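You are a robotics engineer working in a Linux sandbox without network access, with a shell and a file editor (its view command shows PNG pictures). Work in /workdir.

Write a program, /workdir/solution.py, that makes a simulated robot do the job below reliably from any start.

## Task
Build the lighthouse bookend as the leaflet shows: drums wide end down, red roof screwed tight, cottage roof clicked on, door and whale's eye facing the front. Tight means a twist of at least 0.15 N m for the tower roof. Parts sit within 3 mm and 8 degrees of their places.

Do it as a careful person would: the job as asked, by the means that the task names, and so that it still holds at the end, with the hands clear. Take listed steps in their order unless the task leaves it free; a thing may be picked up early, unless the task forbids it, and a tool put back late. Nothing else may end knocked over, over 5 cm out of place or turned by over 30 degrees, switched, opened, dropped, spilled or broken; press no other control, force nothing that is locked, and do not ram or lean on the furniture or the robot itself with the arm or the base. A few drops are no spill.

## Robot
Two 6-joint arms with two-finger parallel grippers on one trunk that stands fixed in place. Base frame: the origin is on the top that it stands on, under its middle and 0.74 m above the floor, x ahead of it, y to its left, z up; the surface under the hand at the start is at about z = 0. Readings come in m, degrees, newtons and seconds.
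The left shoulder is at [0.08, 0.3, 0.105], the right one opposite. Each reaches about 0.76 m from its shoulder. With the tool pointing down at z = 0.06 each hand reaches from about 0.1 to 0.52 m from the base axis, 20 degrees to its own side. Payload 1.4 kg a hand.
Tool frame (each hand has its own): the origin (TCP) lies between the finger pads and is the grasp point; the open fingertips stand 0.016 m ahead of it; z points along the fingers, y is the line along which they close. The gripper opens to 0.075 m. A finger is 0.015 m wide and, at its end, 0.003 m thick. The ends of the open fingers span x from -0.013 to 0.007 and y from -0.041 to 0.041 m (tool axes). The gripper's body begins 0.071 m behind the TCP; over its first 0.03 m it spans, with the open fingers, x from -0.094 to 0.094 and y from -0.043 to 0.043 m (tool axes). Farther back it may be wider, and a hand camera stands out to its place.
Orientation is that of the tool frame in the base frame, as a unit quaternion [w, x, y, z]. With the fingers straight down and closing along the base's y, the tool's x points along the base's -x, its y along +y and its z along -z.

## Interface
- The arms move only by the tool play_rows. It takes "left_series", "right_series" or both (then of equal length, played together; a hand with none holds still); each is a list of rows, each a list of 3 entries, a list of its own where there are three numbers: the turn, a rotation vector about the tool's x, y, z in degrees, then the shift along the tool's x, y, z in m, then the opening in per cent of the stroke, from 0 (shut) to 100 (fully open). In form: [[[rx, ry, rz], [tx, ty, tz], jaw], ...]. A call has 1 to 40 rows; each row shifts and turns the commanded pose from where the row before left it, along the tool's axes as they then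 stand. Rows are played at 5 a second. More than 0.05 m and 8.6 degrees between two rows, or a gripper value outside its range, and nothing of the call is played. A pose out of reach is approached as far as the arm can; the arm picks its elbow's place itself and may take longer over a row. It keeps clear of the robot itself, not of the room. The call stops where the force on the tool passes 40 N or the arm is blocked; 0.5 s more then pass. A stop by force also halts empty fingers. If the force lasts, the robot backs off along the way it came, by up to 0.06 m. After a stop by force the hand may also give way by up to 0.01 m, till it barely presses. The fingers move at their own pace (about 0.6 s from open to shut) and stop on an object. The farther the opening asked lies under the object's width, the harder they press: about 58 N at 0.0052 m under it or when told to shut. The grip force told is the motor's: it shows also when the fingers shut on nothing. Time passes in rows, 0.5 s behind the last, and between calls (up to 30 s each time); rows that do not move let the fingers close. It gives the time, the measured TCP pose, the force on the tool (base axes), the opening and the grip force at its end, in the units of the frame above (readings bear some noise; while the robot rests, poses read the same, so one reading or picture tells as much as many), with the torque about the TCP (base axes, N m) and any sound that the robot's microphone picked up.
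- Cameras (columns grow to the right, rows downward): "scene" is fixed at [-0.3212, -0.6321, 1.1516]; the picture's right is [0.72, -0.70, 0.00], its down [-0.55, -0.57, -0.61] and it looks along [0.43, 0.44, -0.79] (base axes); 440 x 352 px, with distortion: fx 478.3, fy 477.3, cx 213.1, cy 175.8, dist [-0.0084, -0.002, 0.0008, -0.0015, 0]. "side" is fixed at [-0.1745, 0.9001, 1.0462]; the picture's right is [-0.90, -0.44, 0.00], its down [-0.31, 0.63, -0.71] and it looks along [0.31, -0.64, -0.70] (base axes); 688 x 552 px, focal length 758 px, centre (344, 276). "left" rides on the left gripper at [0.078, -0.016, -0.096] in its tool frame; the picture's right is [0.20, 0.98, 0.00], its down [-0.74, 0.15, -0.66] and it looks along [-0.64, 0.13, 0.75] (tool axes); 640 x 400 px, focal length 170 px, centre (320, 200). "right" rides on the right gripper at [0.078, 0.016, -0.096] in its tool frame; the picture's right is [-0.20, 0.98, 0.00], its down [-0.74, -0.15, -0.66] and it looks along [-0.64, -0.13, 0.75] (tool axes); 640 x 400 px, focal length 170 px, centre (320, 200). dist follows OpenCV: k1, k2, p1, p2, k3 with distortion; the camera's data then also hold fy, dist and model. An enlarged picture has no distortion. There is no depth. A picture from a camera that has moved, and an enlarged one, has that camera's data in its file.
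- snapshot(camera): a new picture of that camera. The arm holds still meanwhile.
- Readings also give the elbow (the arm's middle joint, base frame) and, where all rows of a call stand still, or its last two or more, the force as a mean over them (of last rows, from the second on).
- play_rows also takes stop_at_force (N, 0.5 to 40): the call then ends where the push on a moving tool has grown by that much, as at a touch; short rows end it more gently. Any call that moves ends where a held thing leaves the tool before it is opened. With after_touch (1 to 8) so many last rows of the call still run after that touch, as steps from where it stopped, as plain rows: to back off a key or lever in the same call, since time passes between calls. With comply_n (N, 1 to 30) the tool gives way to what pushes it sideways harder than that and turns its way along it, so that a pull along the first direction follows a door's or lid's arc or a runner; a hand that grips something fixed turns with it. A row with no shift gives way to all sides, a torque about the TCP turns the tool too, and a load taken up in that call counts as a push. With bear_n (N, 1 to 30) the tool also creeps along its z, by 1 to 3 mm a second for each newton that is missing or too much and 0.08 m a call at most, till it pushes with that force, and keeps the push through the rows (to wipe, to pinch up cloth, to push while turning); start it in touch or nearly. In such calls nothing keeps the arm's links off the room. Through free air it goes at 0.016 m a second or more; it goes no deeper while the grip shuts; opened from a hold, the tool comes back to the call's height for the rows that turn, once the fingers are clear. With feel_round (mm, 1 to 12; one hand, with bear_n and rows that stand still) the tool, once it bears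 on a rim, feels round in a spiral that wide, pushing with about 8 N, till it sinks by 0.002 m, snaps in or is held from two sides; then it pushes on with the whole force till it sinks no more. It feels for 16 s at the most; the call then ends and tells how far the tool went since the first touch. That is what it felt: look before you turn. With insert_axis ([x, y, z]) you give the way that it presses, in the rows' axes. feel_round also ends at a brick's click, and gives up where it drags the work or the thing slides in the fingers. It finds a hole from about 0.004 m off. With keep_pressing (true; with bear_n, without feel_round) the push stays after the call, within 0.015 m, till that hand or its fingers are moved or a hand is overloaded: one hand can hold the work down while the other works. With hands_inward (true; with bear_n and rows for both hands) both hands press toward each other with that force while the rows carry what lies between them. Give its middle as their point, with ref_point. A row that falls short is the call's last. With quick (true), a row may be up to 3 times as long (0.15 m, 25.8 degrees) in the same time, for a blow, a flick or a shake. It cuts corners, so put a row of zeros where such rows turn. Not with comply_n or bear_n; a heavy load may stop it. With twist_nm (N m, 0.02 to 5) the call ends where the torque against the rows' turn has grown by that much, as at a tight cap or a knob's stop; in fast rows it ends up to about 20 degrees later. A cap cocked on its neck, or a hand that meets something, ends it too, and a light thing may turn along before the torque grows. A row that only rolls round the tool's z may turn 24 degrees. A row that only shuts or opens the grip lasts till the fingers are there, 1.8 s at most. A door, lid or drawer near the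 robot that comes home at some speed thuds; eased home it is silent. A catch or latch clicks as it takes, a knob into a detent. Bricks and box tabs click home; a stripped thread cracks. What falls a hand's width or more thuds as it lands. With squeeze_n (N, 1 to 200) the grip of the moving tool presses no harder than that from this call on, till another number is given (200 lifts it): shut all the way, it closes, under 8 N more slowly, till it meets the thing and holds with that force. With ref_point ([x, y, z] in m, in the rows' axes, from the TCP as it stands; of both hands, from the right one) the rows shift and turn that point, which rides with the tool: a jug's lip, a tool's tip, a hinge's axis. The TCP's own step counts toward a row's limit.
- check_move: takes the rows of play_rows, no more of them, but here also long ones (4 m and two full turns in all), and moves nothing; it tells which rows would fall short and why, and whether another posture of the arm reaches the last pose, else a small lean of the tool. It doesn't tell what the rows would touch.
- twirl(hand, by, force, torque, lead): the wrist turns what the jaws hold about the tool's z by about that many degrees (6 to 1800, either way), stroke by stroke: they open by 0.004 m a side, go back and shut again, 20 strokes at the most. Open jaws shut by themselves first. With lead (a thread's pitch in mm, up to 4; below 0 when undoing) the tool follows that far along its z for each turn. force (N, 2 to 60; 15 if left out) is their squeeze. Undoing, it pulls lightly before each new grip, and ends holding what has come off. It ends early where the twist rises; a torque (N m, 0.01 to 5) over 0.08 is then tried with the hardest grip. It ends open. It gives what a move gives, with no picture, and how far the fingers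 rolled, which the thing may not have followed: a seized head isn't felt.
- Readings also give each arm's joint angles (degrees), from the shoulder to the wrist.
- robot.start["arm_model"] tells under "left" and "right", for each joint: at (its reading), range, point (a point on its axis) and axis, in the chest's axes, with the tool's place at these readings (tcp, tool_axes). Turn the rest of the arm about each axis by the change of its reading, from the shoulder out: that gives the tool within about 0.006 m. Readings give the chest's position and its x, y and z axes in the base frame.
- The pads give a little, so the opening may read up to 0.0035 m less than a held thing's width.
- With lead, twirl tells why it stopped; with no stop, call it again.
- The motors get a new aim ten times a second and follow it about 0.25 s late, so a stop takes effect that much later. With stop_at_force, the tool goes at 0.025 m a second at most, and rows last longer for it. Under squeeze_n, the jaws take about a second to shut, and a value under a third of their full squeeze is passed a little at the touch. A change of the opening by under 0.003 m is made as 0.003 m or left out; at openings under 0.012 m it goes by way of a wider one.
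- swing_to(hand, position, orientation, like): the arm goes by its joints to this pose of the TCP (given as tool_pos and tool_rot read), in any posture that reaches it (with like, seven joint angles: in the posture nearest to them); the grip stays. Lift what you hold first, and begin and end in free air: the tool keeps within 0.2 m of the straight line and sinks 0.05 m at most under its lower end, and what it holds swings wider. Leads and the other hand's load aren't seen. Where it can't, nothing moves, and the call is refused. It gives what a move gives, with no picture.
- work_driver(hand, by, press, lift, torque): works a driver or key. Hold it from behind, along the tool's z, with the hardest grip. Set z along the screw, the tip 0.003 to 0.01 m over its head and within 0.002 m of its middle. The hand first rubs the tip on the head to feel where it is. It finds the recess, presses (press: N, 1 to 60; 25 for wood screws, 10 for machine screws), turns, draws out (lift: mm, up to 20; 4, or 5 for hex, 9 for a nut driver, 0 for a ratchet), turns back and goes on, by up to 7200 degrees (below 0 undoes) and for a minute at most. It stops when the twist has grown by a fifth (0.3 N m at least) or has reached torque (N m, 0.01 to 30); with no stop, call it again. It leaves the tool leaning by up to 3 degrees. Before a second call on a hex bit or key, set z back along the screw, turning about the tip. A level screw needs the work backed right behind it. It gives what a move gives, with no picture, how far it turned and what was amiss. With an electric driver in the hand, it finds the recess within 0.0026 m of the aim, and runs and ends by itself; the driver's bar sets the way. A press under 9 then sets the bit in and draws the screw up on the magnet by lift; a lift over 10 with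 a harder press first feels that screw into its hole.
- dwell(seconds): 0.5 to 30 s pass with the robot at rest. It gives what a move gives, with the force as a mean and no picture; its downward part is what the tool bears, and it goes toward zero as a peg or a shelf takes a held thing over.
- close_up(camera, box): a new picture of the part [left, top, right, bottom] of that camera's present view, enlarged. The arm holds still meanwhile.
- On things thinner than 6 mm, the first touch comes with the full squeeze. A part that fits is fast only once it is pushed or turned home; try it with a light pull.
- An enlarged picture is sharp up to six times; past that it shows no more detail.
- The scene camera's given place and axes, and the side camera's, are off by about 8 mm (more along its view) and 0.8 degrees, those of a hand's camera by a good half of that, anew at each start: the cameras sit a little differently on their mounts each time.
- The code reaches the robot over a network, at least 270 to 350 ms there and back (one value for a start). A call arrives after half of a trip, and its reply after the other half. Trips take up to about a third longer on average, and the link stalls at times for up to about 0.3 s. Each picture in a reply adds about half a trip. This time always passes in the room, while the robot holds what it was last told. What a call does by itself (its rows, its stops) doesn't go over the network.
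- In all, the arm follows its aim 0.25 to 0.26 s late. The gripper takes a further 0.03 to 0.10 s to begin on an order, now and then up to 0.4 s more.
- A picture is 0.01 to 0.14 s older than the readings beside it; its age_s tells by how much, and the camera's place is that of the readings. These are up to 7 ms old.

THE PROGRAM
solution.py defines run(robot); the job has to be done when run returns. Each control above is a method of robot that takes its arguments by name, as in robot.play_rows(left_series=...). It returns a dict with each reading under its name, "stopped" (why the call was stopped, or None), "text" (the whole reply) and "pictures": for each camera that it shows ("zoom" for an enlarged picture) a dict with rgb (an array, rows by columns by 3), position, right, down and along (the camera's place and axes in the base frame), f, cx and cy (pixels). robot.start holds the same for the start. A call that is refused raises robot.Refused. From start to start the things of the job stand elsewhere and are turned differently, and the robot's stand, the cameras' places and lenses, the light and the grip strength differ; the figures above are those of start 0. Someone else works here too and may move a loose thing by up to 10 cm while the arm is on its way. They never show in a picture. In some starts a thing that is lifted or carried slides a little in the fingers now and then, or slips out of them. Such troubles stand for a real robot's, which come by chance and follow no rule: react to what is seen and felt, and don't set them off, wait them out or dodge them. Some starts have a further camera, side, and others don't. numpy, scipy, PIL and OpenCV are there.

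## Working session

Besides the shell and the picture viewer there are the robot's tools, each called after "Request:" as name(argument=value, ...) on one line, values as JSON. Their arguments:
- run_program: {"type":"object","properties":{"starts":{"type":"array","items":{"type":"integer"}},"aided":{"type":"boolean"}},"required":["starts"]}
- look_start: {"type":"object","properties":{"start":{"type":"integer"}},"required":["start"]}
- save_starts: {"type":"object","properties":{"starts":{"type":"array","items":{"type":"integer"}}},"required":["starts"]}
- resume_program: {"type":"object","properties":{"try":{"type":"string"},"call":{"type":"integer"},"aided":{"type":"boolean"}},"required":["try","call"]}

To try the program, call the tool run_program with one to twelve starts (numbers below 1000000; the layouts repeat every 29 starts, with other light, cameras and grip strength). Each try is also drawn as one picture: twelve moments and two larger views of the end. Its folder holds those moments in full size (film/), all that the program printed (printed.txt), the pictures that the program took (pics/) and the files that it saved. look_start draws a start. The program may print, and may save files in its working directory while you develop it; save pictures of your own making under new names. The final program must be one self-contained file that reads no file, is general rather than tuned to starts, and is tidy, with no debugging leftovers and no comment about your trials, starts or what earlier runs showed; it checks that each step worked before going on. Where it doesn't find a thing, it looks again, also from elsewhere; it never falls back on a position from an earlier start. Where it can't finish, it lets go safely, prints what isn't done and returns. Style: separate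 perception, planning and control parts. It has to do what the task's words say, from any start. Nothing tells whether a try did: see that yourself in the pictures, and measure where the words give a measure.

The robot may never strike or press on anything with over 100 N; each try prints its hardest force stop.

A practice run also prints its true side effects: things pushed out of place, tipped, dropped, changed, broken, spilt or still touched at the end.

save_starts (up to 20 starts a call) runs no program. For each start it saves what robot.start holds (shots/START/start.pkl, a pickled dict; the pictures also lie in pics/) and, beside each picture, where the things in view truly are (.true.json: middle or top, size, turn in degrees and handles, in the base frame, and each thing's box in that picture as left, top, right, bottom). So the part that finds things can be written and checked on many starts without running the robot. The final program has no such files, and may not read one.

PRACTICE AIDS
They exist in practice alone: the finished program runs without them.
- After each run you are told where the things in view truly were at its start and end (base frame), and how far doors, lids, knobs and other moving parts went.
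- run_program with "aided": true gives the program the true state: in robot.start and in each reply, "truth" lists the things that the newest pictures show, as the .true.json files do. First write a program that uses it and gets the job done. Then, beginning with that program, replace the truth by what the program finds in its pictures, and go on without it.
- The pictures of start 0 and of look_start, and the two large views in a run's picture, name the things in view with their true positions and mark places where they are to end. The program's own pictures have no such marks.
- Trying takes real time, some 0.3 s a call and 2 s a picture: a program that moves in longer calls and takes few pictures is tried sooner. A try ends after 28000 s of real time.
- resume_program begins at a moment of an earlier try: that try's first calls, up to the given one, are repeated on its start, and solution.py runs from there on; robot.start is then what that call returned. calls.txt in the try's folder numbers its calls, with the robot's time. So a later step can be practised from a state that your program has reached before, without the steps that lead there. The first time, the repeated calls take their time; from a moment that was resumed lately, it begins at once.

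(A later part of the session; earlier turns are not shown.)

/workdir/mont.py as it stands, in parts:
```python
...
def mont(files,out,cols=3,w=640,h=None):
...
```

Request:
run_program(starts=[5810,5811,5812,5813,5814,5815,5816,5817,5818,5819], aided=false)

```text
start 5810: the program ran to its end; ended at 1275 s after 872 calls; force stops 0; side effects: none; picture: runs/065_start5810/film.png
truly, at the start (base frame, m): bookend base middle [0.242, 0.249, 0.083], turned 91.0 degrees; rock disc middle [0.382, 0.205, 0.007], turned -9.0 degrees; large red drum middle [0.245, 0.648, 0.018], turned -89.0 degrees; large white drum middle [0.246, 0.563, 0.018], turned -89.0 degrees; small red drum middle [0.248, 0.478, 0.016], turned -89.0 degrees; small white drum middle [0.155, 0.646, 0.016], turned -89.0 degrees; gallery disc middle [0.13, 0.587, 0.012], turned 17.0 degrees; lantern drum middle [0.335, 0.541, 0.016], turned -176.0 degrees; toy cottage middle [0.189, 0.008, 0.023], turned -83.0 degrees; toy whale middle [0.21, -0.126, 0.027], turned -84.0 degrees; tower roof middle [0.335, 0.608, 0.022], turned -89.0 degrees; cottage roof middle [0.306, 0.003, 0.017], turned -84.0 degrees; lighthouse bookend leaflet middle [0.631, 0.259, 0.133], turned -90.0 degrees; island tray middle [0.283, -0.06, 0.01], turned -84.0 degrees; tower tray middle [0.246, 0.563, 0.006], turned -89.0 degrees
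truly, at the end (base frame, m): bookend base middle [0.242, 0.248, 0.083], turned 91.0 degrees; rock disc middle [0.224, 0.226, 0.031], turned 71.0 degrees; large red drum middle [0.224, 0.226, 0.05], turned -144.0 degrees; large white drum middle [0.225, 0.226, 0.074], turned -178.0 degrees; small red drum middle [0.224, 0.226, 0.096], turned 147.0 degrees; small white drum middle [0.225, 0.226, 0.116], turned -117.0 degrees; gallery disc middle [0.224, 0.226, 0.131], turned -11.0 degrees; lantern drum middle [0.224, 0.226, 0.147], turned 171.0 degrees; toy cottage middle [0.215, 0.313, 0.041], turned 91.0 degrees; toy whale middle [0.279, 0.292, 0.031], turned 91.0 degrees; tower roof middle [0.224, 0.226, 0.172], turned -166.0 degrees; cottage roof middle [0.215, 0.313, 0.061], turned 92.0 degrees; tower tray middle [0.246, 0.563, 0.006], turned -89.0 degrees
The bookend is built.

start 5811: the program ran to its end; ended at 1329 s after 827 calls; force stops 0; side effects: none; picture: runs/065_start5811/film.png
truly, at the start (base frame, m): bookend base middle [0.248, 0.124, 0.083], turned -161.0 degrees; rock disc middle [0.172, 0.305, 0.007], turned -40.0 degrees; large red drum middle [0.288, 0.544, 0.018], turned -94.0 degrees; large white drum middle [0.281, 0.459, 0.018], turned -94.0 degrees; small red drum middle [0.275, 0.375, 0.016], turned -94.0 degrees; small white drum middle [0.218, 0.566, 0.016], turned -5.0 degrees; gallery disc middle [0.104, 0.502, 0.006], turned -6.0 degrees; lantern drum middle [0.368, 0.41, 0.016], turned -94.0 degrees; toy cottage middle [0.231, -0.076, 0.023], turned -93.0 degrees; toy whale middle [0.249, -0.133, 0.025], turned 26.0 degrees; tower roof middle [0.374, 0.496, 0.022], turned -94.0 degrees; cottage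 roof middle [0.359, -0.104, 0.017], turned -114.0 degrees; lighthouse bookend leaflet middle [0.611, 0.259, 0.133], turned -88.0 degrees; island tray middle [0.307, -0.141, 0.01], turned -93.0 degrees; tower tray middle [0.281, 0.459, 0.006], turned -94.0 degrees
truly, at the end (base frame, m): bookend base middle [0.248, 0.124, 0.083], turned -161.0 degrees; rock disc middle [0.275, 0.114, 0.031], turned 89.0 degrees; large red drum middle [0.275, 0.114, 0.05], turned -167.0 degrees; large white drum middle [0.275, 0.114, 0.074], turned 175.0 degrees; small red drum middle [0.275, 0.114, 0.096], turned -117.0 degrees; small white drum middle [0.275, 0.114, 0.116], turned -115.0 degrees; gallery disc middle [0.275, 0.114, 0.131], turned 138.0 degrees; lantern drum middle [0.275, 0.114, 0.147], turned -149.0 degrees; toy cottage middle [0.194, 0.078, 0.041], turned -161.0 degrees; toy whale middle [0.196, 0.146, 0.031], turned -161.0 degrees; tower roof middle [0.275, 0.114, 0.172], turned -163.0 degrees; cottage roof middle [0.194, 0.078, 0.061], turned 19.0 degrees; tower tray middle [0.282, 0.459, 0.006], turned -94.0 degrees; island tray middle [0.307, -0.141, 0.01], turned -93.0 degrees
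The bookend is built.

start 5812: the program ran to its end; ended at 1135 s after 798 calls; force stops 0; side effects: none; picture: runs/065_start5812/film.png
truly, at the start (base frame, m): bookend base middle [0.358, 0.242, 0.083], turned 98.0 degrees; rock disc middle [0.21, 0.163, 0.007], turned -69.0 degrees; large red drum middle [0.272, 0.601, 0.018], turned -91.0 degrees; large white drum middle [0.252, 0.523, 0.018], turned 146.0 degrees; small red drum middle [0.268, 0.441, 0.016], turned -117.0 degrees; small white drum middle [0.182, 0.602, 0.016], turned -91.0 degrees; gallery disc middle [0.192, 0.437, 0.012], turned 49.0 degrees; lantern drum middle [0.361, 0.472, 0.016], turned -91.0 degrees; toy cottage middle [0.27, -0.001, 0.023], turned 123.0 degrees; toy whale middle [0.232, -0.124, 0.027], turned -99.0 degrees; tower roof middle [0.362, 0.558, 0.022], turned -91.0 degrees; cottage roof middle [0.359, -0.025, 0.017], turned -99.0 degrees; tower tray middle [0.272, 0.516, 0.006], turned -91.0 degrees; island tray middle [0.32, -0.079, 0.01], turned -99.0 degrees
truly, at the end (base frame, m): bookend base middle [0.357, 0.242, 0.083], turned 98.0 degrees; rock disc middle [0.343, 0.217, 0.031], turned -75.0 degrees; large red drum middle [0.343, 0.217, 0.05], turned -169.0 degrees; large white drum middle [0.342, 0.217, 0.074], turned 110.0 degrees; small red drum middle [0.343, 0.217, 0.096], turned -167.0 degrees; small white drum middle [0.342, 0.218, 0.116], turned 172.0 degrees; gallery disc middle [0.342, 0.218, 0.131], turned -60.0 degrees; lantern drum middle [0.343, 0.218, 0.147], turned -113.0 degrees; toy cottage middle [0.323, 0.304, 0.041], turned 98.0 degrees; toy whale middle [0.389, 0.289, 0.031], turned 98.0 degrees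; tower roof middle [0.343, 0.217, 0.172], turned 180.0 degrees; cottage roof middle [0.323, 0.304, 0.061], turned -82.0 degrees; tower tray middle [0.272, 0.516, 0.006], turned -91.0 degrees
The bookend is built.

start 5813: the program ran to its end; ended at 1205 s after 829 calls; force stops 0; side effects: none; picture: runs/065_start5813/film.png
truly, at the start (base frame, m): bookend base middle [0.391, 0.046, 0.083], turned -97.0 degrees; rock disc middle [0.216, 0.521, 0.007], turned -173.0 degrees; large red drum middle [0.363, 0.43, 0.018], turned -78.0 degrees; large white drum middle [0.355, 0.33, 0.018], turned -90.0 degrees; small red drum middle [0.355, 0.245, 0.016], turned -90.0 degrees; small white drum middle [0.265, 0.415, 0.016], turned -90.0 degrees; gallery disc middle [0.184, -0.023, 0.006], turned -123.0 degrees; lantern drum middle [0.445, 0.287, 0.016], turned -90.0 degrees; toy cottage middle [0.257, -0.182, 0.023], turned -86.0 degrees; toy whale middle [0.265, -0.299, 0.027], turned -86.0 degrees; tower roof middle [0.445, 0.373, 0.022], turned -90.0 degrees; cottage roof middle [0.357, -0.184, 0.017], turned 57.0 degrees; tower tray middle [0.355, 0.33, 0.006], turned -90.0 degrees; island tray middle [0.341, -0.236, 0.01], turned -86.0 degrees; lighthouse bookend leaflet middle [0.625, 0.051, 0.133], turned -89.0 degrees
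truly, at the end (base frame, m): bookend base middle [0.391, 0.046, 0.083], turned -97.0 degrees; rock disc middle [0.411, 0.066, 0.031], turned 135.0 degrees; large red drum middle [0.411, 0.066, 0.05], turned -41.0 degrees; large white drum middle [0.411, 0.066, 0.074], turned -97.0 degrees; small red drum middle [0.411, 0.066, 0.096], turned -128.0 degrees; small white drum middle [0.411, 0.066, 0.116], turned 179.0 degrees; gallery disc middle [0.411, 0.066, 0.131], turned -84.0 degrees; lantern drum middle [0.411, 0.066, 0.147], turned -82.0 degrees; toy cottage middle [0.409, -0.023, 0.041], turned -96.0 degrees; toy whale middle [0.348, 0.008, 0.031], turned -97.0 degrees; tower roof middle [0.411, 0.066, 0.172], turned -161.0 degrees; cottage roof middle [0.409, -0.023, 0.061], turned 84.0 degrees; tower tray middle [0.355, 0.33, 0.006], turned -90.0 degrees; island tray middle [0.342, -0.236, 0.01], turned -86.0 degrees
Setback: the tower roof is not tight
The bookend is built.

start 5814: the program ran to its end; ended at 1181 s after 809 calls; force stops 0; side effects: none; picture: runs/065_start5814/film.png
truly, at the start (base frame, m): bookend base middle [0.373, 0.202, 0.083], turned 11.0 degrees; rock disc middle [0.418, 0.346, 0.007], turned -39.0 degrees; large red drum middle [0.34, 0.62, 0.018], turned -157.0 degrees; large white drum middle [0.355, 0.53, 0.018], turned -90.0 degrees; small red drum middle [0.365, 0.451, 0.016], turned 115.0 degrees; small white drum middle [0.265, 0.615, 0.016], turned -90.0 degrees; gallery disc middle [0.168, 0.688, 0.006], turned 137.0 degrees; lantern drum middle [0.425, 0.493, 0.016], turned 60.0 degrees; toy cottage middle [0.175, -0.014, 0.023], turned -81.0 degrees; toy whale middle [0.194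, -0.13, 0.027], turned -81.0 degrees; tower roof middle [0.445, 0.573, 0.022], turned -90.0 degrees; cottage roof middle [0.284, 0.004, 0.017], turned -81.0 degrees; tower tray middle [0.355, 0.53, 0.006], turned -90.0 degrees; island tray middle [0.264, -0.06, 0.01], turned -81.0 degrees
truly, at the end (base frame, m): bookend base middle [0.373, 0.202, 0.083], turned 11.0 degrees; rock disc middle [0.347, 0.216, 0.031], turned -57.0 degrees; large red drum middle [0.347, 0.216, 0.05], turned 139.0 degrees; large white drum middle [0.347, 0.216, 0.074], turned 177.0 degrees; small red drum middle [0.348, 0.216, 0.096], turned 65.0 degrees; small white drum middle [0.348, 0.216, 0.116], turned -164.0 degrees; gallery disc middle [0.348, 0.216, 0.131], turned 28.0 degrees; lantern drum middle [0.348, 0.216, 0.147], turned 9.0 degrees; toy cottage middle [0.432, 0.24, 0.041], turned 11.0 degrees; toy whale middle [0.421, 0.173, 0.031], turned 11.0 degrees; tower roof middle [0.348, 0.216, 0.172], turned 168.0 degrees; cottage roof middle [0.432, 0.24, 0.061], turned -168.0 degrees; tower tray middle [0.355, 0.53, 0.006], turned -90.0 degrees
The bookend is built.

start 5815: the program ran to its end; ended at 1506 s after 1052 calls; force stops 0; side effects: none; picture: runs/065_start5815/film.png
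truly, at the start (base frame, m): bookend base middle [0.246, -0.086, 0.083], turned 166.0 degrees; rock disc middle [0.099, 0.161, 0.007], turned -59.0 degrees; large red drum middle [0.355, 0.315, 0.018], turned -90.0 degrees; large white drum middle [0.355, 0.23, 0.018], turned -90.0 degrees; small red drum middle [0.348, 0.134, 0.016], turned 0.0 degrees; small white drum middle [0.281, 0.301, 0.016], turned -31.0 degrees; gallery disc middle [0.329, 0.429, 0.006], turned 141.0 degrees; lantern drum middle [0.434, 0.168, 0.016], turned 131.0 degrees; toy cottage middle [0.228, -0.31, 0.023], turned -93.0 degrees; toy whale middle [0.229, -0.381, 0.025], turned 153.0 degrees; tower roof middle [0.445, 0.273, 0.022], turned -90.0 degrees; cottage roof middle [0.34, -0.332, 0.017], turned 79.0 degrees; tower tray middle [0.355, 0.23, 0.006], turned -90.0 degrees; island tray middle [0.305, -0.374, 0.01], turned -93.0 degrees; lighthouse bookend leaflet middle [0.619, -0.156, 0.133], turned -93.0 degrees
truly, at the end (base frame, m): bookend base middle [0.247, -0.086, 0.083], turned 166.0 degrees; rock disc middle [0.264, -0.109, 0.031], turned -132.0 degrees; large red drum middle [0.264, -0.109, 0.05], turned -147.0 degrees; large white drum middle [0.264, -0.109, 0.074], turned -94.0 degrees; small red drum middle [0.264, -0.109, 0.096], turned 2.0 degrees; small white drum middle [0.263, -0.109, 0.116], turned -130.0 degrees; gallery disc middle [0.263, -0.109, 0.131], turned 103.0 degrees; lantern drum middle [0.263, -0.109, 0.147], turned 86.0 degrees; toy cottage middle [0.176, -0.096, 0.041], turned 166.0 degrees; toy whale middle [0.214, -0.039, 0.031], turned 166.0 degrees; tower roof middle [0.263, -0.109, 0.172], turned -133.0 degrees; cottage roof middle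 [0.176, -0.096, 0.061], turned 166.0 degrees; island tray middle [0.305, -0.374, 0.01], turned -93.0 degrees; tower tray middle [0.355, 0.23, 0.006], turned -90.0 degrees
Setback: the cottage is not seen in the fingers
Setback: the arm did not get through
Setback: the gallery disc has slipped from the fingers
The bookend is built.

start 5816: the program ran to its end; ended at 1180 s after 804 calls; force stops 0; side effects: none; picture: runs/065_start5816/film.png
truly, at the start (base frame, m): bookend base middle [0.352, 0.233, 0.083], turned 8.0 degrees; rock disc middle [0.224, 0.48, 0.013], turned -147.0 degrees; large red drum middle [0.323, 0.55, 0.018], turned 6.0 degrees; large white drum middle [0.328, 0.482, 0.018], turned -100.0 degrees; small red drum middle [0.314, 0.398, 0.016], turned -100.0 degrees; small white drum middle [0.253, 0.581, 0.016], turned -100.0 degrees; gallery disc middle [0.418, 0.704, 0.006], turned -137.0 degrees; lantern drum middle [0.397, 0.409, 0.016], turned 92.0 degrees; toy cottage middle [0.199, -0.013, 0.023], turned -79.0 degrees; toy whale middle [0.221, -0.128, 0.027], turned -79.0 degrees; tower roof middle [0.424, 0.51, 0.022], turned -100.0 degrees; cottage roof middle [0.307, 0.007, 0.017], turned -79.0 degrees; tower tray middle [0.328, 0.482, 0.006], turned -100.0 degrees; lighthouse bookend leaflet middle [0.626, 0.171, 0.133], turned -88.0 degrees; island tray middle [0.289, -0.057, 0.01], turned -79.0 degrees
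truly, at the end (base frame, m): bookend base middle [0.352, 0.233, 0.083], turned 8.0 degrees; rock disc middle [0.328, 0.248, 0.031], turned 175.0 degrees; large red drum middle [0.328, 0.248, 0.05], turned -45.0 degrees; large white drum middle [0.328, 0.248, 0.074], turned -141.0 degrees; small red drum middle [0.328, 0.248, 0.096], turned -117.0 degrees; gallery disc middle [0.328, 0.248, 0.131], turned -153.0 degrees; lantern drum middle [0.328, 0.248, 0.147], turned 64.0 degrees; toy cottage middle [0.414, 0.268, 0.041], turned 8.0 degrees; toy whale middle [0.399, 0.201, 0.031], turned 8.0 degrees; tower roof middle [0.328, 0.248, 0.172], turned -151.0 degrees; cottage roof middle [0.414, 0.268, 0.061], turned -172.0 degrees; tower tray middle [0.328, 0.482, 0.006], turned -100.0 degrees
The bookend is built.

start 5817: the program ran to its end; ended at 1249 s after 862 calls; force stops 0; side effects: none; picture: runs/065_start5817/film.png
truly, at the start (base frame, m): bookend base middle [0.323, -0.163, 0.083], turned -86.0 degrees; rock disc middle [0.439, -0.189, 0.007], turned 85.0 degrees; large red drum middle [0.313, 0.268, 0.018], turned -91.0 degrees; large white drum middle [0.311, 0.183, 0.018], turned -91.0 degrees; small red drum middle [0.299, 0.109, 0.016], turned -63.0 degrees; small white drum middle [0.223, 0.27, 0.016], turned -91.0 degrees; gallery disc middle [0.163, -0.116, 0.006], turned -13.0 degrees; lantern drum middle [0.386, 0.133, 0.016], turned 9.0 degrees; toy cottage middle [0.247, -0.388, 0.023], turned 175.0 degrees; toy whale middle [0.223, -0.437, 0.025], turned 135.0 degrees; tower roof middle [0.402, 0.207, 0.022], turned 89.0 degrees; cottage roof middle [0.359, -0.427, 0.017], turned -105.0 degrees; tower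 tray middle [0.311, 0.183, 0.006], turned -91.0 degrees; island tray middle [0.314, -0.477, 0.01], turned -105.0 degrees; lighthouse bookend leaflet middle [0.587, -0.056, 0.133], turned -90.0 degrees
truly, at the end (base frame, m): bookend base middle [0.323, -0.163, 0.083], turned -86.0 degrees; rock disc middle [0.339, -0.139, 0.031], turned 89.0 degrees; large red drum middle [0.34, -0.14, 0.05], turned 155.0 degrees; large white drum middle [0.34, -0.139, 0.074], turned -132.0 degrees; small red drum middle [0.34, -0.139, 0.096], turned -117.0 degrees; small white drum middle [0.34, -0.139, 0.116], turned -146.0 degrees; gallery disc middle [0.34, -0.139, 0.131], turned -7.0 degrees; lantern drum middle [0.34, -0.139, 0.147], turned -17.0 degrees; toy cottage middle [0.354, -0.226, 0.041], turned -86.0 degrees; toy whale middle [0.288, -0.208, 0.031], turned -86.0 degrees; tower roof middle [0.339, -0.139, 0.172], turned 101.0 degrees; cottage roof middle [0.354, -0.226, 0.061], turned -86.0 degrees; island tray middle [0.314, -0.477, 0.01], turned -105.0 degrees; tower tray middle [0.311, 0.183, 0.006], turned -91.0 degrees
The bookend is built.

start 5818: the program ran to its end; ended at 1404 s after 942 calls; force stops 0; side effects: none; picture: runs/065_start5818/film.png
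truly, at the start (base frame, m): bookend base middle [0.359, 0.276, 0.083], turned -169.0 degrees; rock disc middle [0.393, 0.715, 0.007], turned -43.0 degrees; large red drum middle [0.291, 0.625, 0.018], turned 81.0 degrees; large white drum middle [0.276, 0.522, 0.018], turned -87.0 degrees; small red drum middle [0.281, 0.437, 0.016], turned -87.0 degrees; small white drum middle [0.182, 0.603, 0.016], turned -87.0 degrees; gallery disc middle [0.481, 0.54, 0.006], turned 8.0 degrees; lantern drum middle [0.368, 0.484, 0.016], turned -87.0 degrees; toy cottage middle [0.229, 0.068, 0.023], turned -80.0 degrees; toy whale middle [0.176, -0.057, 0.027], turned -108.0 degrees; tower roof middle [0.364, 0.57, 0.022], turned -87.0 degrees; cottage roof middle [0.328, 0.016, 0.017], turned 165.0 degrees; tower tray middle [0.276, 0.522, 0.006], turned -87.0 degrees; island tray middle [0.27, -0.026, 0.01], turned -108.0 degrees
truly, at the end (base frame, m): bookend base middle [0.359, 0.275, 0.083], turned -169.0 degrees; rock disc middle [0.384, 0.262, 0.031], turned -107.0 degrees; large red drum middle [0.384, 0.262, 0.05], turned 1.0 degrees; large white drum middle [0.384, 0.262, 0.074], turned -137.0 degrees; small red drum middle [0.384, 0.262, 0.096], turned -122.0 degrees; small white drum middle [0.384, 0.261, 0.116], turned -167.0 degrees; gallery disc middle [0.384, 0.261, 0.131], turned -101.0 degrees; lantern drum middle [0.384, 0.261, 0.147], turned -121.0 degrees; toy cottage middle [0.298, 0.238, 0.041], turned -169.0 degrees; toy whale middle [0.31, 0.304, 0.031], turned -169.0 degrees; tower roof middle [0.384, 0.262, 0.172], turned -157.0 degrees; cottage roof middle [0.298, 0.238, 0.061], turned -169.0 degrees; tower tray middle [0.276, 0.522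, 0.006], turned -87.0 degrees
Setback: the whale does not go onto its seat
Setback: the whale does not go onto its seat
The bookend is built.

start 5819: the program ran to its end; ended at 1150 s after 807 calls; force stops 0; side effects: none; picture: runs/065_start5819/film.png
truly, at the start (base frame, m): bookend base middle [0.262, -0.046, 0.083], turned -52.0 degrees; rock disc middle [0.332, 0.455, 0.007], turned -105.0 degrees; large red drum middle [0.305, 0.315, 0.018], turned -90.0 degrees; large white drum middle [0.321, 0.225, 0.018], turned 24.0 degrees; small red drum middle [0.305, 0.145, 0.016], turned -90.0 degrees; small white drum middle [0.215, 0.315, 0.016], turned -90.0 degrees; gallery disc middle [0.237, 0.153, 0.012], turned 129.0 degrees; lantern drum middle [0.395, 0.187, 0.016], turned -90.0 degrees; toy cottage middle [0.216, -0.306, 0.023], turned -89.0 degrees; toy whale middle [0.221, -0.374, 0.025], turned 169.0 degrees; tower roof middle [0.395, 0.273, 0.022], turned -90.0 degrees; cottage roof middle [0.311, -0.297, 0.017], turned 54.0 degrees; tower tray middle [0.305, 0.23, 0.006], turned -90.0 degrees; island tray middle [0.297, -0.365, 0.01], turned -89.0 degrees; lighthouse bookend leaflet middle [0.574, -0.05, 0.133], turned -90.0 degrees
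truly, at the end (base frame, m): bookend base middle [0.263, -0.046, 0.083], turned -52.0 degrees; rock disc middle [0.263, -0.018, 0.031], turned 169.0 degrees; large red drum middle [0.263, -0.018, 0.05], turned -94.0 degrees; large white drum middle [0.263, -0.018, 0.074], turned -13.0 degrees; small red drum middle [0.263, -0.018, 0.096], turned -112.0 degrees; small white drum middle [0.263, -0.018, 0.116], turned -51.0 degrees; gallery disc middle [0.263, -0.018, 0.131], turned 166.0 degrees; lantern drum middle [0.263, -0.018, 0.147], turned -125.0 degrees; toy cottage middle [0.324, -0.082, 0.041], turned -51.0 degrees; toy whale middle [0.259, -0.103, 0.031], turned -51.0 degrees; tower roof middle [0.263, -0.018, 0.172], turned -104.0 degrees; cottage roof middle [0.324, -0.082, 0.061], turned 129.0 degrees; island tray middle [0.297, -0.365, 0.01], turned -89.0 degrees; tower tray middle [0.305, 0.23, 0.006], turned -90.0 degrees
The bookend is built.
```

```bash
cd /workdir && md5sum solution.py tmp/solution_065.py && wc -l solution.py && ls runs | tail -15 && cat runs/065_start5815/printed.txt | tail -30 && cat runs/065_start5818/printed.txt | tail -20 && cat runs/065_start5813/printed.txt | tail
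```

```text
93307d98ddaee2ad5422cfc5d2f4e64c  solution.py
93307d98ddaee2ad5422cfc5d2f4e64c  tmp/solution_065.py
2466 solution.py
064_start2021
064_start2064
064_start2087
064_start2092
064_start2099
065_start5810
065_start5811
065_start5812
065_start5813
065_start5814
065_start5815
065_start5816
065_start5817
065_start5818
065_start5819
Setback: the cottage is not seen in the fingers
Setback: the arm did not get through
Setback: the gallery disc has slipped from the fingers
The bookend is built.
Setback: the whale does not go onto its seat
Setback: the whale does not go onto its seat
The bookend is built.
Setback: the tower roof is not tight
The bookend is built.
```

View /workdir/runs/065_start5816/film.png

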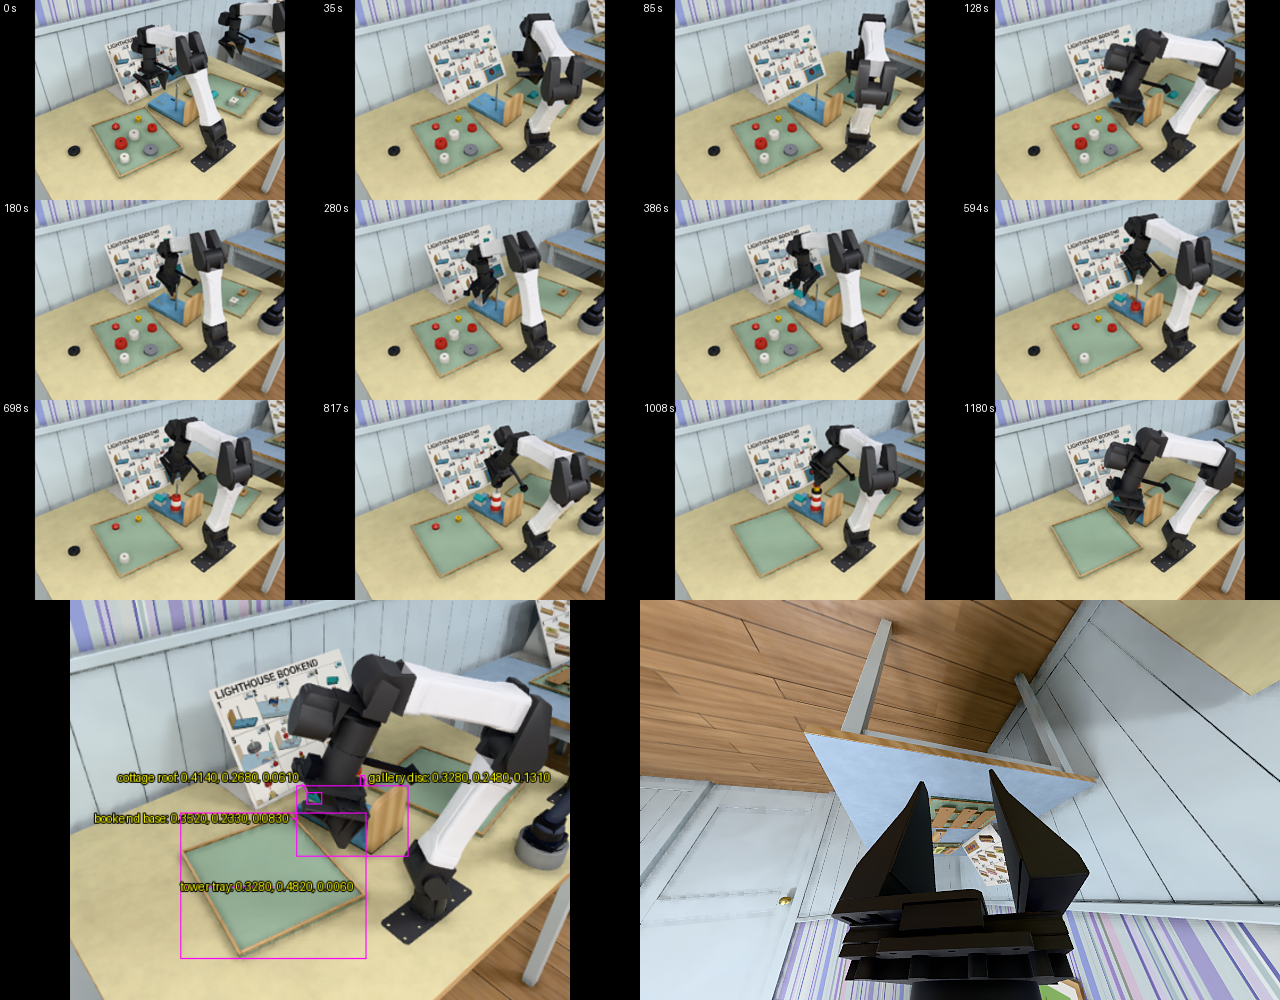

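```bash
cd /workdir && ls runs/065_start5816/film runs/065_start5816 && ls runs/065_start5816/pics | tail -8 && ls runs/065_start5815/pics | wc -l && grep -n -i "thud\|click\|sound" runs/065_start5815/calls.txt | head -20; head -5 runs/065_start5815/calls.txt
```

```text
runs/065_start5816:
calls.txt
film
film.png
pics
printed.txt
solution.py

runs/065_start5816/film:
00_0s.png
01_35s.png
02_85s.png
03_128s.png
04_180s.png
05_280s.png
06_386s.png
07_594s.png
08_698s.png
09_817s.png
10_1008s.png
11_1180s.png
856_zoom.json
856_zoom.png
860_left.json
860_left.png
861_zoom.json
861_zoom.png
862_zoom.json
862_zoom.png
1080
1 2.1 s play_rows
2 5.6 s play_rows
3 7.8 s play_rows
4 11.2 s play_rows
5 15.9 s play_rows
```

View /workdir/runs/065_start5815/film.png

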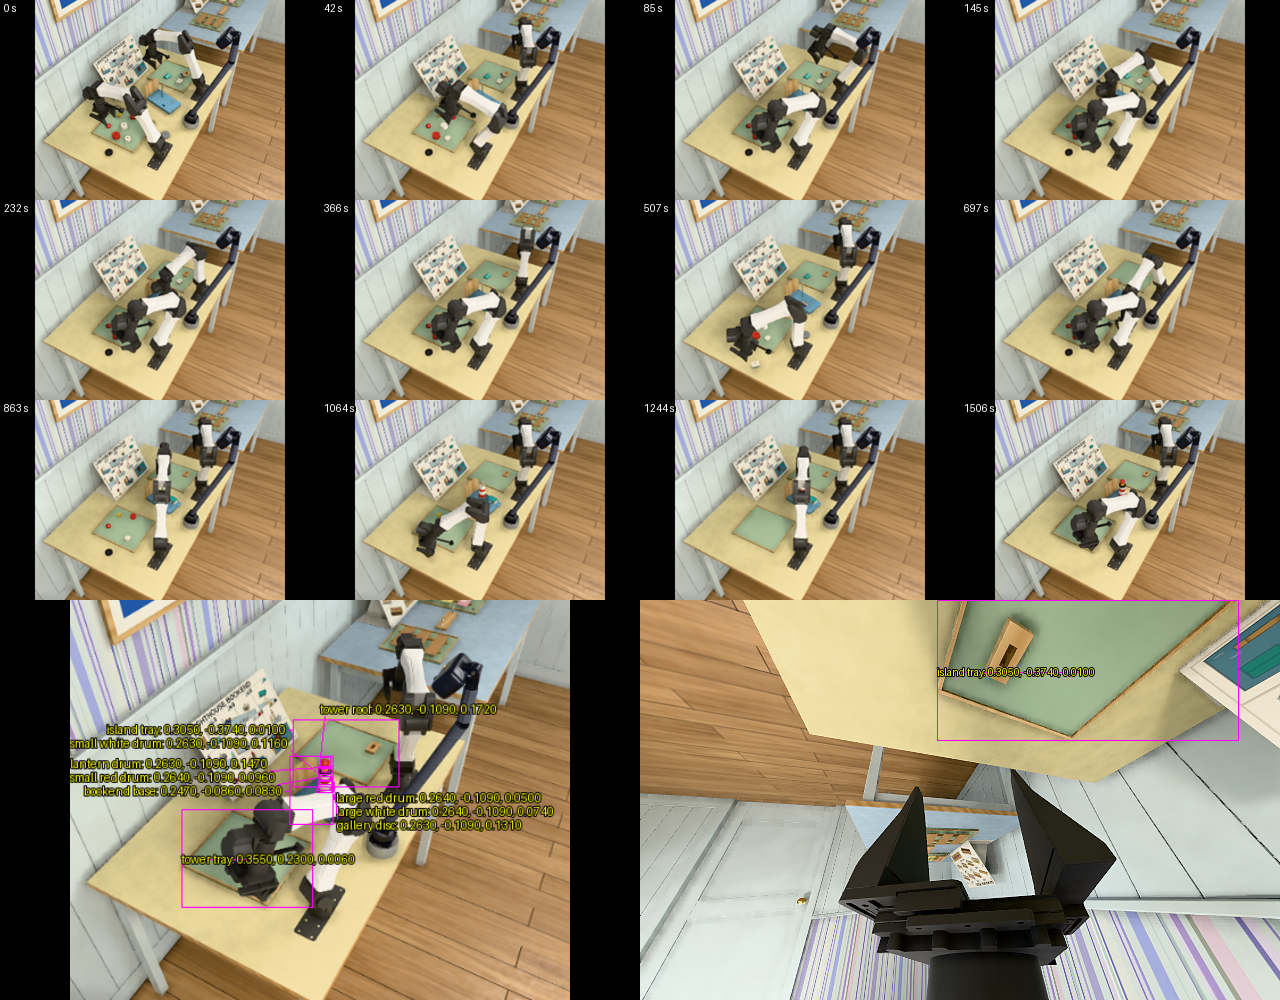

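```bash
cd /workdir && cat mont.py | head -40; awk '$2>=290 && $2<=520' runs/065_start5815/calls.txt | awk '{printf "%s:%s:%s ", $1,$2,$4}' | fold -w 200 | head -40
```

```text
import sys,glob
from PIL import Image, ImageDraw
def mont(files,out,cols=3,w=640,h=None):
    ims=[Image.open(f).convert('RGB') for f in files]
    h=h or int(w*ims[0].size[1]/ims[0].size[0])
    rows=(len(ims)+cols-1)//cols
    W=Image.new('RGB',(cols*w,rows*h))
    for i,(im,f) in enumerate(zip(ims,files)):
        s=min(w/im.size[0],h/im.size[1])
        im=im.resize((int(im.size[0]*s),int(im.size[1]*s)),Image.LANCZOS)
        ImageDraw.Draw(im).text((3,3),f.split('/')[-1][:-4],fill=(255,0,255))
        W.paste(im,((i%cols)*w,(i//cols)*h))
    W.save(out)
if __name__=='__main__':
    mont(sys.argv[4:],sys.argv[1],int(sys.argv[2]),int(sys.argv[3]))
211:290.4:play_rows 212:291.7:play_rows 213:292.7:play_rows 214:294.0:play_rows 215:296.2:play_rows 216:296.6:snapshot 217:297.1:close_up 218:298.2:check_move 219:298.6:check_move 220:305.5:play_rows 
221:305.8:snapshot 222:306.3:close_up 223:306.9:check_move 224:308.4:play_rows 225:308.7:snapshot 226:309.2:close_up 227:310.4:play_rows 228:312.5:play_rows 229:313.7:play_rows 230:315.0:play_rows 231
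:316.8:play_rows 232:318.7:play_rows 233:319.0:snapshot 234:319.5:close_up 235:321.4:play_rows 236:323.4:play_rows 237:325.2:play_rows 238:325.7:check_move 239:330.1:play_rows 240:330.4:snapshot 241:3
31.0:close_up 242:331.6:close_up 243:332.6:close_up 244:333.6:close_up 245:334.6:close_up 246:335.5:close_up 247:336.3:close_up 248:337.0:close_up 249:337.6:close_up 250:338.3:close_up 251:339.1:close
_up 252:339.8:close_up 253:340.4:close_up 254:341.2:close_up 255:341.8:close_up 256:342.5:close_up 257:343.1:close_up 258:343.7:check_move 259:346.6:play_rows 260:346.9:snapshot 261:347.4:close_up 262
:347.9:close_up 263:348.7:check_move 264:352.7:play_rows 265:353.0:snapshot 266:353.6:close_up 267:354.1:close_up 268:354.8:close_up 269:359.7:check_move 270:360.0:check_move 271:363.3:play_rows 272:3
63.6:snapshot 273:364.1:close_up 274:364.7:close_up 275:365.3:close_up 276:366.3:close_up 277:367.2:close_up 278:368.0:close_up 279:369.0:check_move 280:370.4:play_rows 281:370.8:snapshot 282:371.2:cl
ose_up 283:371.8:close_up 284:372.4:close_up 285:373.4:close_up 286:374.4:close_up 287:375.4:close_up 288:377.1:play_rows 289:379.1:play_rows 290:380.3:play_rows 291:382.2:play_rows 292:384.4:play_row
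s 293:384.8:snapshot 294:385.3:close_up 295:386.7:check_move 296:389.4:play_rows 297:390.4:play_rows 298:391.8:play_rows 299:392.3:check_move 300:394.3:play_rows 301:394.6:snapshot 302:395.1:close_up 
303:395.8:close_up 304:396.5:close_up 305:397.5:close_up 306:398.1:close_up 307:399.1:close_up 308:400.0:close_up 309:400.9:close_up 310:401.5:close_up 311:402.1:close_up 312:402.6:close_up 313:403.4:
check_move 314:403.7:check_move 315:405.9:play_rows 316:406.3:snapshot 317:406.8:close_up 318:407.4:close_up 319:408.3:close_up 320:408.9:close_up 321:409.8:close_up 322:410.7:close_up 323:411.6:check
_move 324:413.0:play_rows 325:413.4:snapshot 326:413.9:close_up 327:414.4:close_up 328:415.4:close_up 329:416.0:close_up 330:417.0:close_up 331:418.0:close_up 332:419.8:play_rows 333:421.8:play_rows 3
34:423.0:play_rows 335:424.3:play_rows 336:426.1:play_rows 337:428.4:play_rows 338:428.8:snapshot 339:429.2:close_up 340:430.8:check_move 341:436.4:play_rows 342:436.8:snapshot 343:437.2:close_up 344:
442.1:check_move 345:450.4:play_rows 346:451.6:play_rows 347:451.9:snapshot 348:452.4:close_up 349:454.7:play_rows 350:455.0:snapshot 351:455.6:close_up 352:457.6:play_rows 353:457.9:snapshot 354:458.
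4:close_up 355:460.8:play_rows 356:462.0:play_rows 357:464.1:play_rows 358:465.3:play_rows 359:467.6:play_rows 360:467.9:snapshot 361:468.4:close_up 362:469.5:check_move 363:474.1:play_rows 364:474.6:
check_move 365:481.7:play_rows 366:482.0:snapshot 367:482.5:close_up 368:484.8:play_rows 369:486.2:play_rows 370:487.4:play_rows 371:488.7:play_rows 372:489.9:play_rows 373:491.2:play_rows 374:492.4:p
lay_rows 375:493.5:play_rows 376:494.7:play_rows 377:496.9:play_rows 378:497.3:snapshot 379:497.8:close_up 380:498.5:check_move 381:500.6:play_rows 382:500.9:snapshot 383:501.4:close_up 384:501.9:clos
e_up 385:502.7:close_up 386:503.3:close_up 387:503.9:close_up 388:504.5:check_move 389:507.4:play_rows 390:507.7:snapshot 391:508.2:close_up 392:509.3:check_move 393:509.7:check_move 394:512.7:play_ro
ws 395:513.0:snapshot 396:513.5:close_up 397:514.2:check_move 398:515.6:play_rows 399:516.0:snapshot 400:516.5:close_up 401:517.8:play_rows 402:519.8:play_rows 
```

View /workdir/runs/065_start5816/film/10_1008s.png

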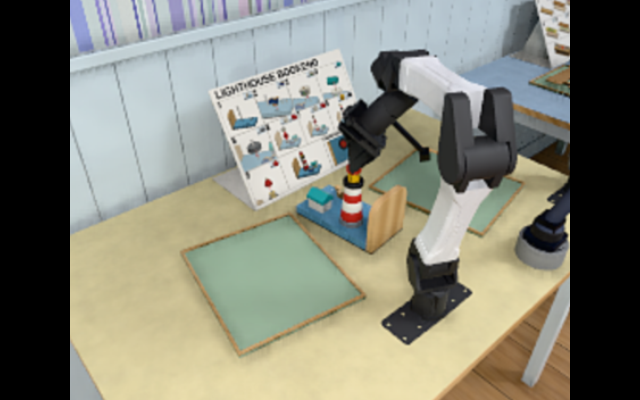

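```bash
cd /workdir && P=runs/065_start5815/pics; python mont.py tmp/m.png 5 320 $(for n in 216 221 225 233 234 240 260 265 272 281 293 294 301 316 325 338 339 342 360 366 378 382 390 395 399; do ls $P/${n}_*.png | head -1; done)
```

```text
ls: cannot access 'runs/065_start5815/pics/234_*.png': No such file or directory
ls: cannot access 'runs/065_start5815/pics/240_*.png': No such file or directory
ls: cannot access 'runs/065_start5815/pics/265_*.png': No such file or directory
ls: cannot access 'runs/065_start5815/pics/272_*.png': No such file or directory
ls: cannot access 'runs/065_start5815/pics/294_*.png': No such file or directory
ls: cannot access 'runs/065_start5815/pics/301_*.png': No such file or directory
ls: cannot access 'runs/065_start5815/pics/338_*.png': No such file or directory
ls: cannot access 'runs/065_start5815/pics/339_*.png': No such file or directory
ls: cannot access 'runs/065_start5815/pics/382_*.png': No such file or directory
ls: cannot access 'runs/065_start5815/pics/399_*.png': No such file or directory
```

View /workdir/tmp/m.png

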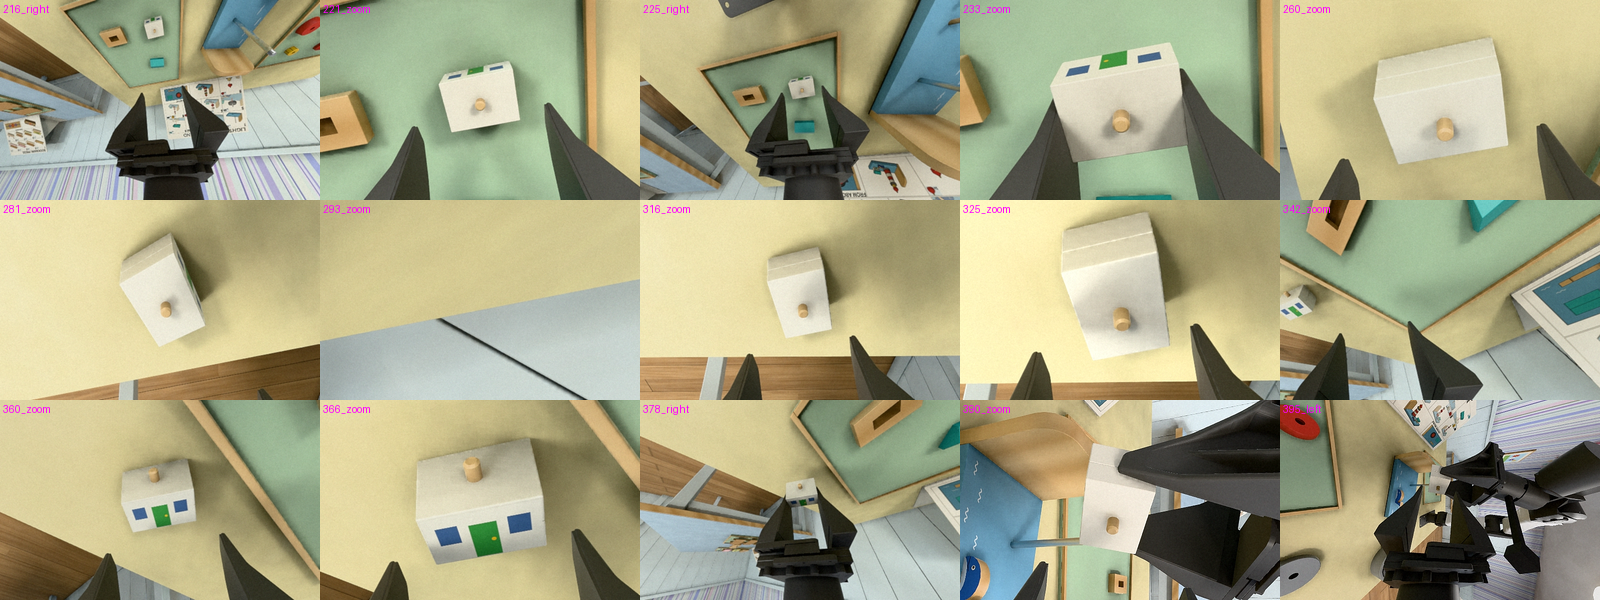

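```bash
cd /workdir && P=runs/065_start5815/pics; python - <<'E'
import glob
from mont import mont
fs=sorted(glob.glob('runs/065_start5815/pics/*_zoom.png'),key=lambda f:int(f.split('/')[-1].split('_')[0]))
n=lambda f:int(f.split('/')[-1].split('_')[0])
print(n(fs[-1]))
a=[f for f in fs if 385<=n(f)<=560][::2][:40]
mont(a,'tmp/m.png',8,200,140)
b=[f for f in fs if 840<=n(f)<=1010][::2][:40]
mont(b,'tmp/m2.png',8,200,140)
E
```

```text
1114
```

View /workdir/tmp/m.png

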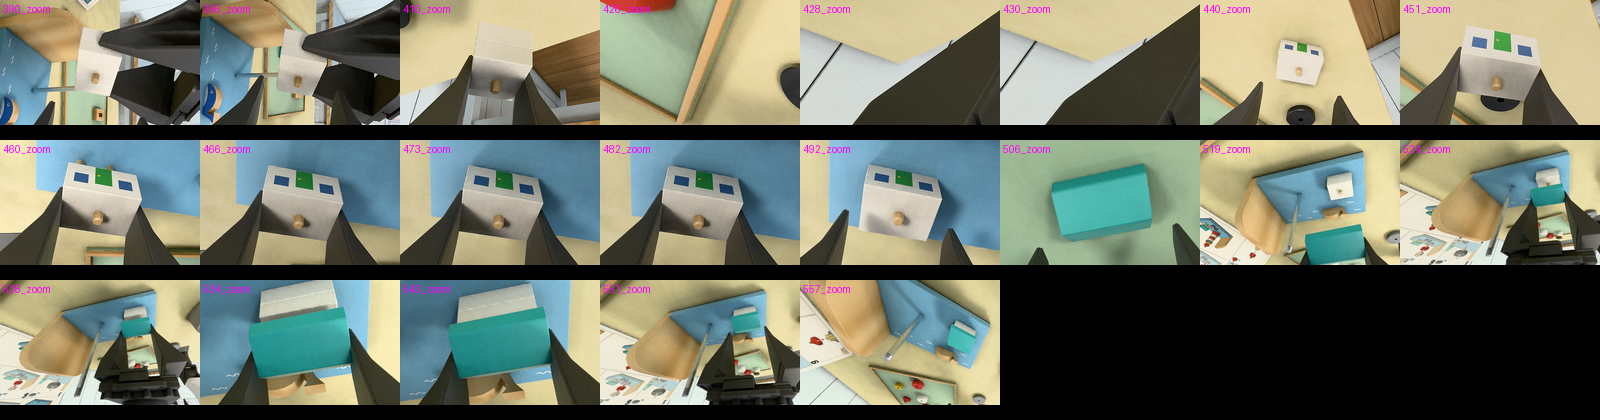

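View /workdir/tmp/m2.png

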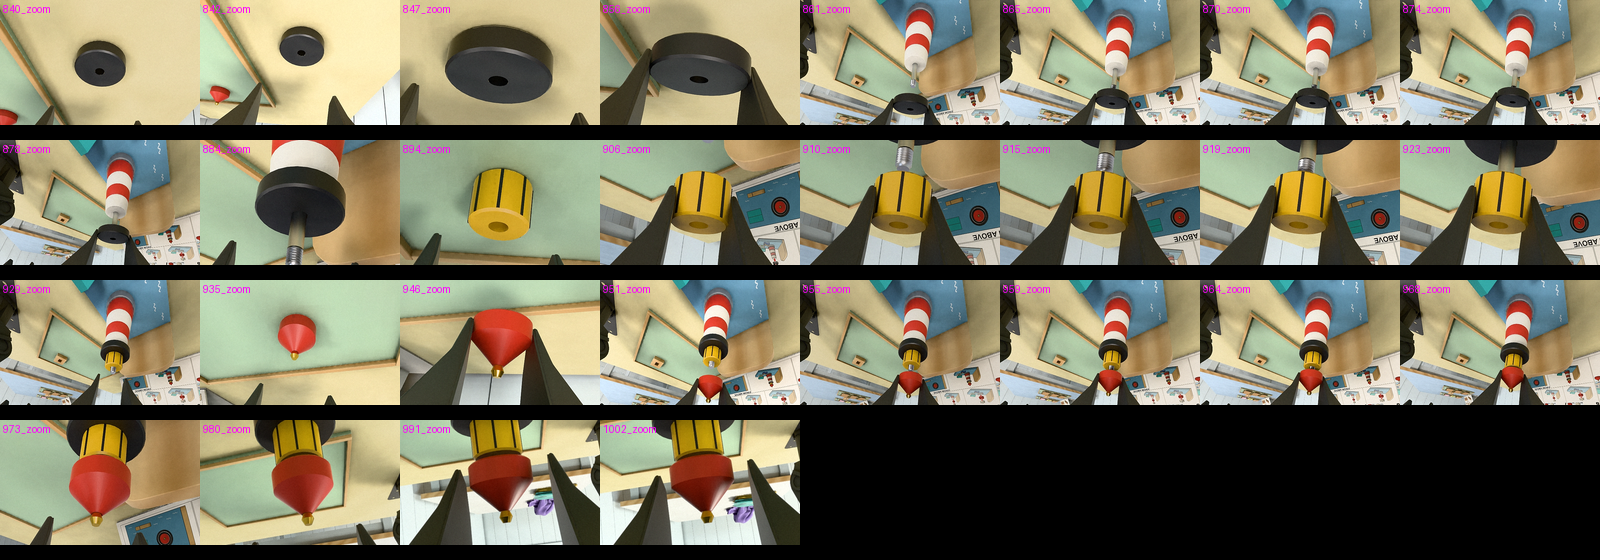

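```bash
cd /workdir && md5sum solution.py tmp/solution_065.py && ls runs | tail -3
```

```text
93307d98ddaee2ad5422cfc5d2f4e64c  solution.py
93307d98ddaee2ad5422cfc5d2f4e64c  tmp/solution_065.py
065_start5817
065_start5818
065_start5819
```

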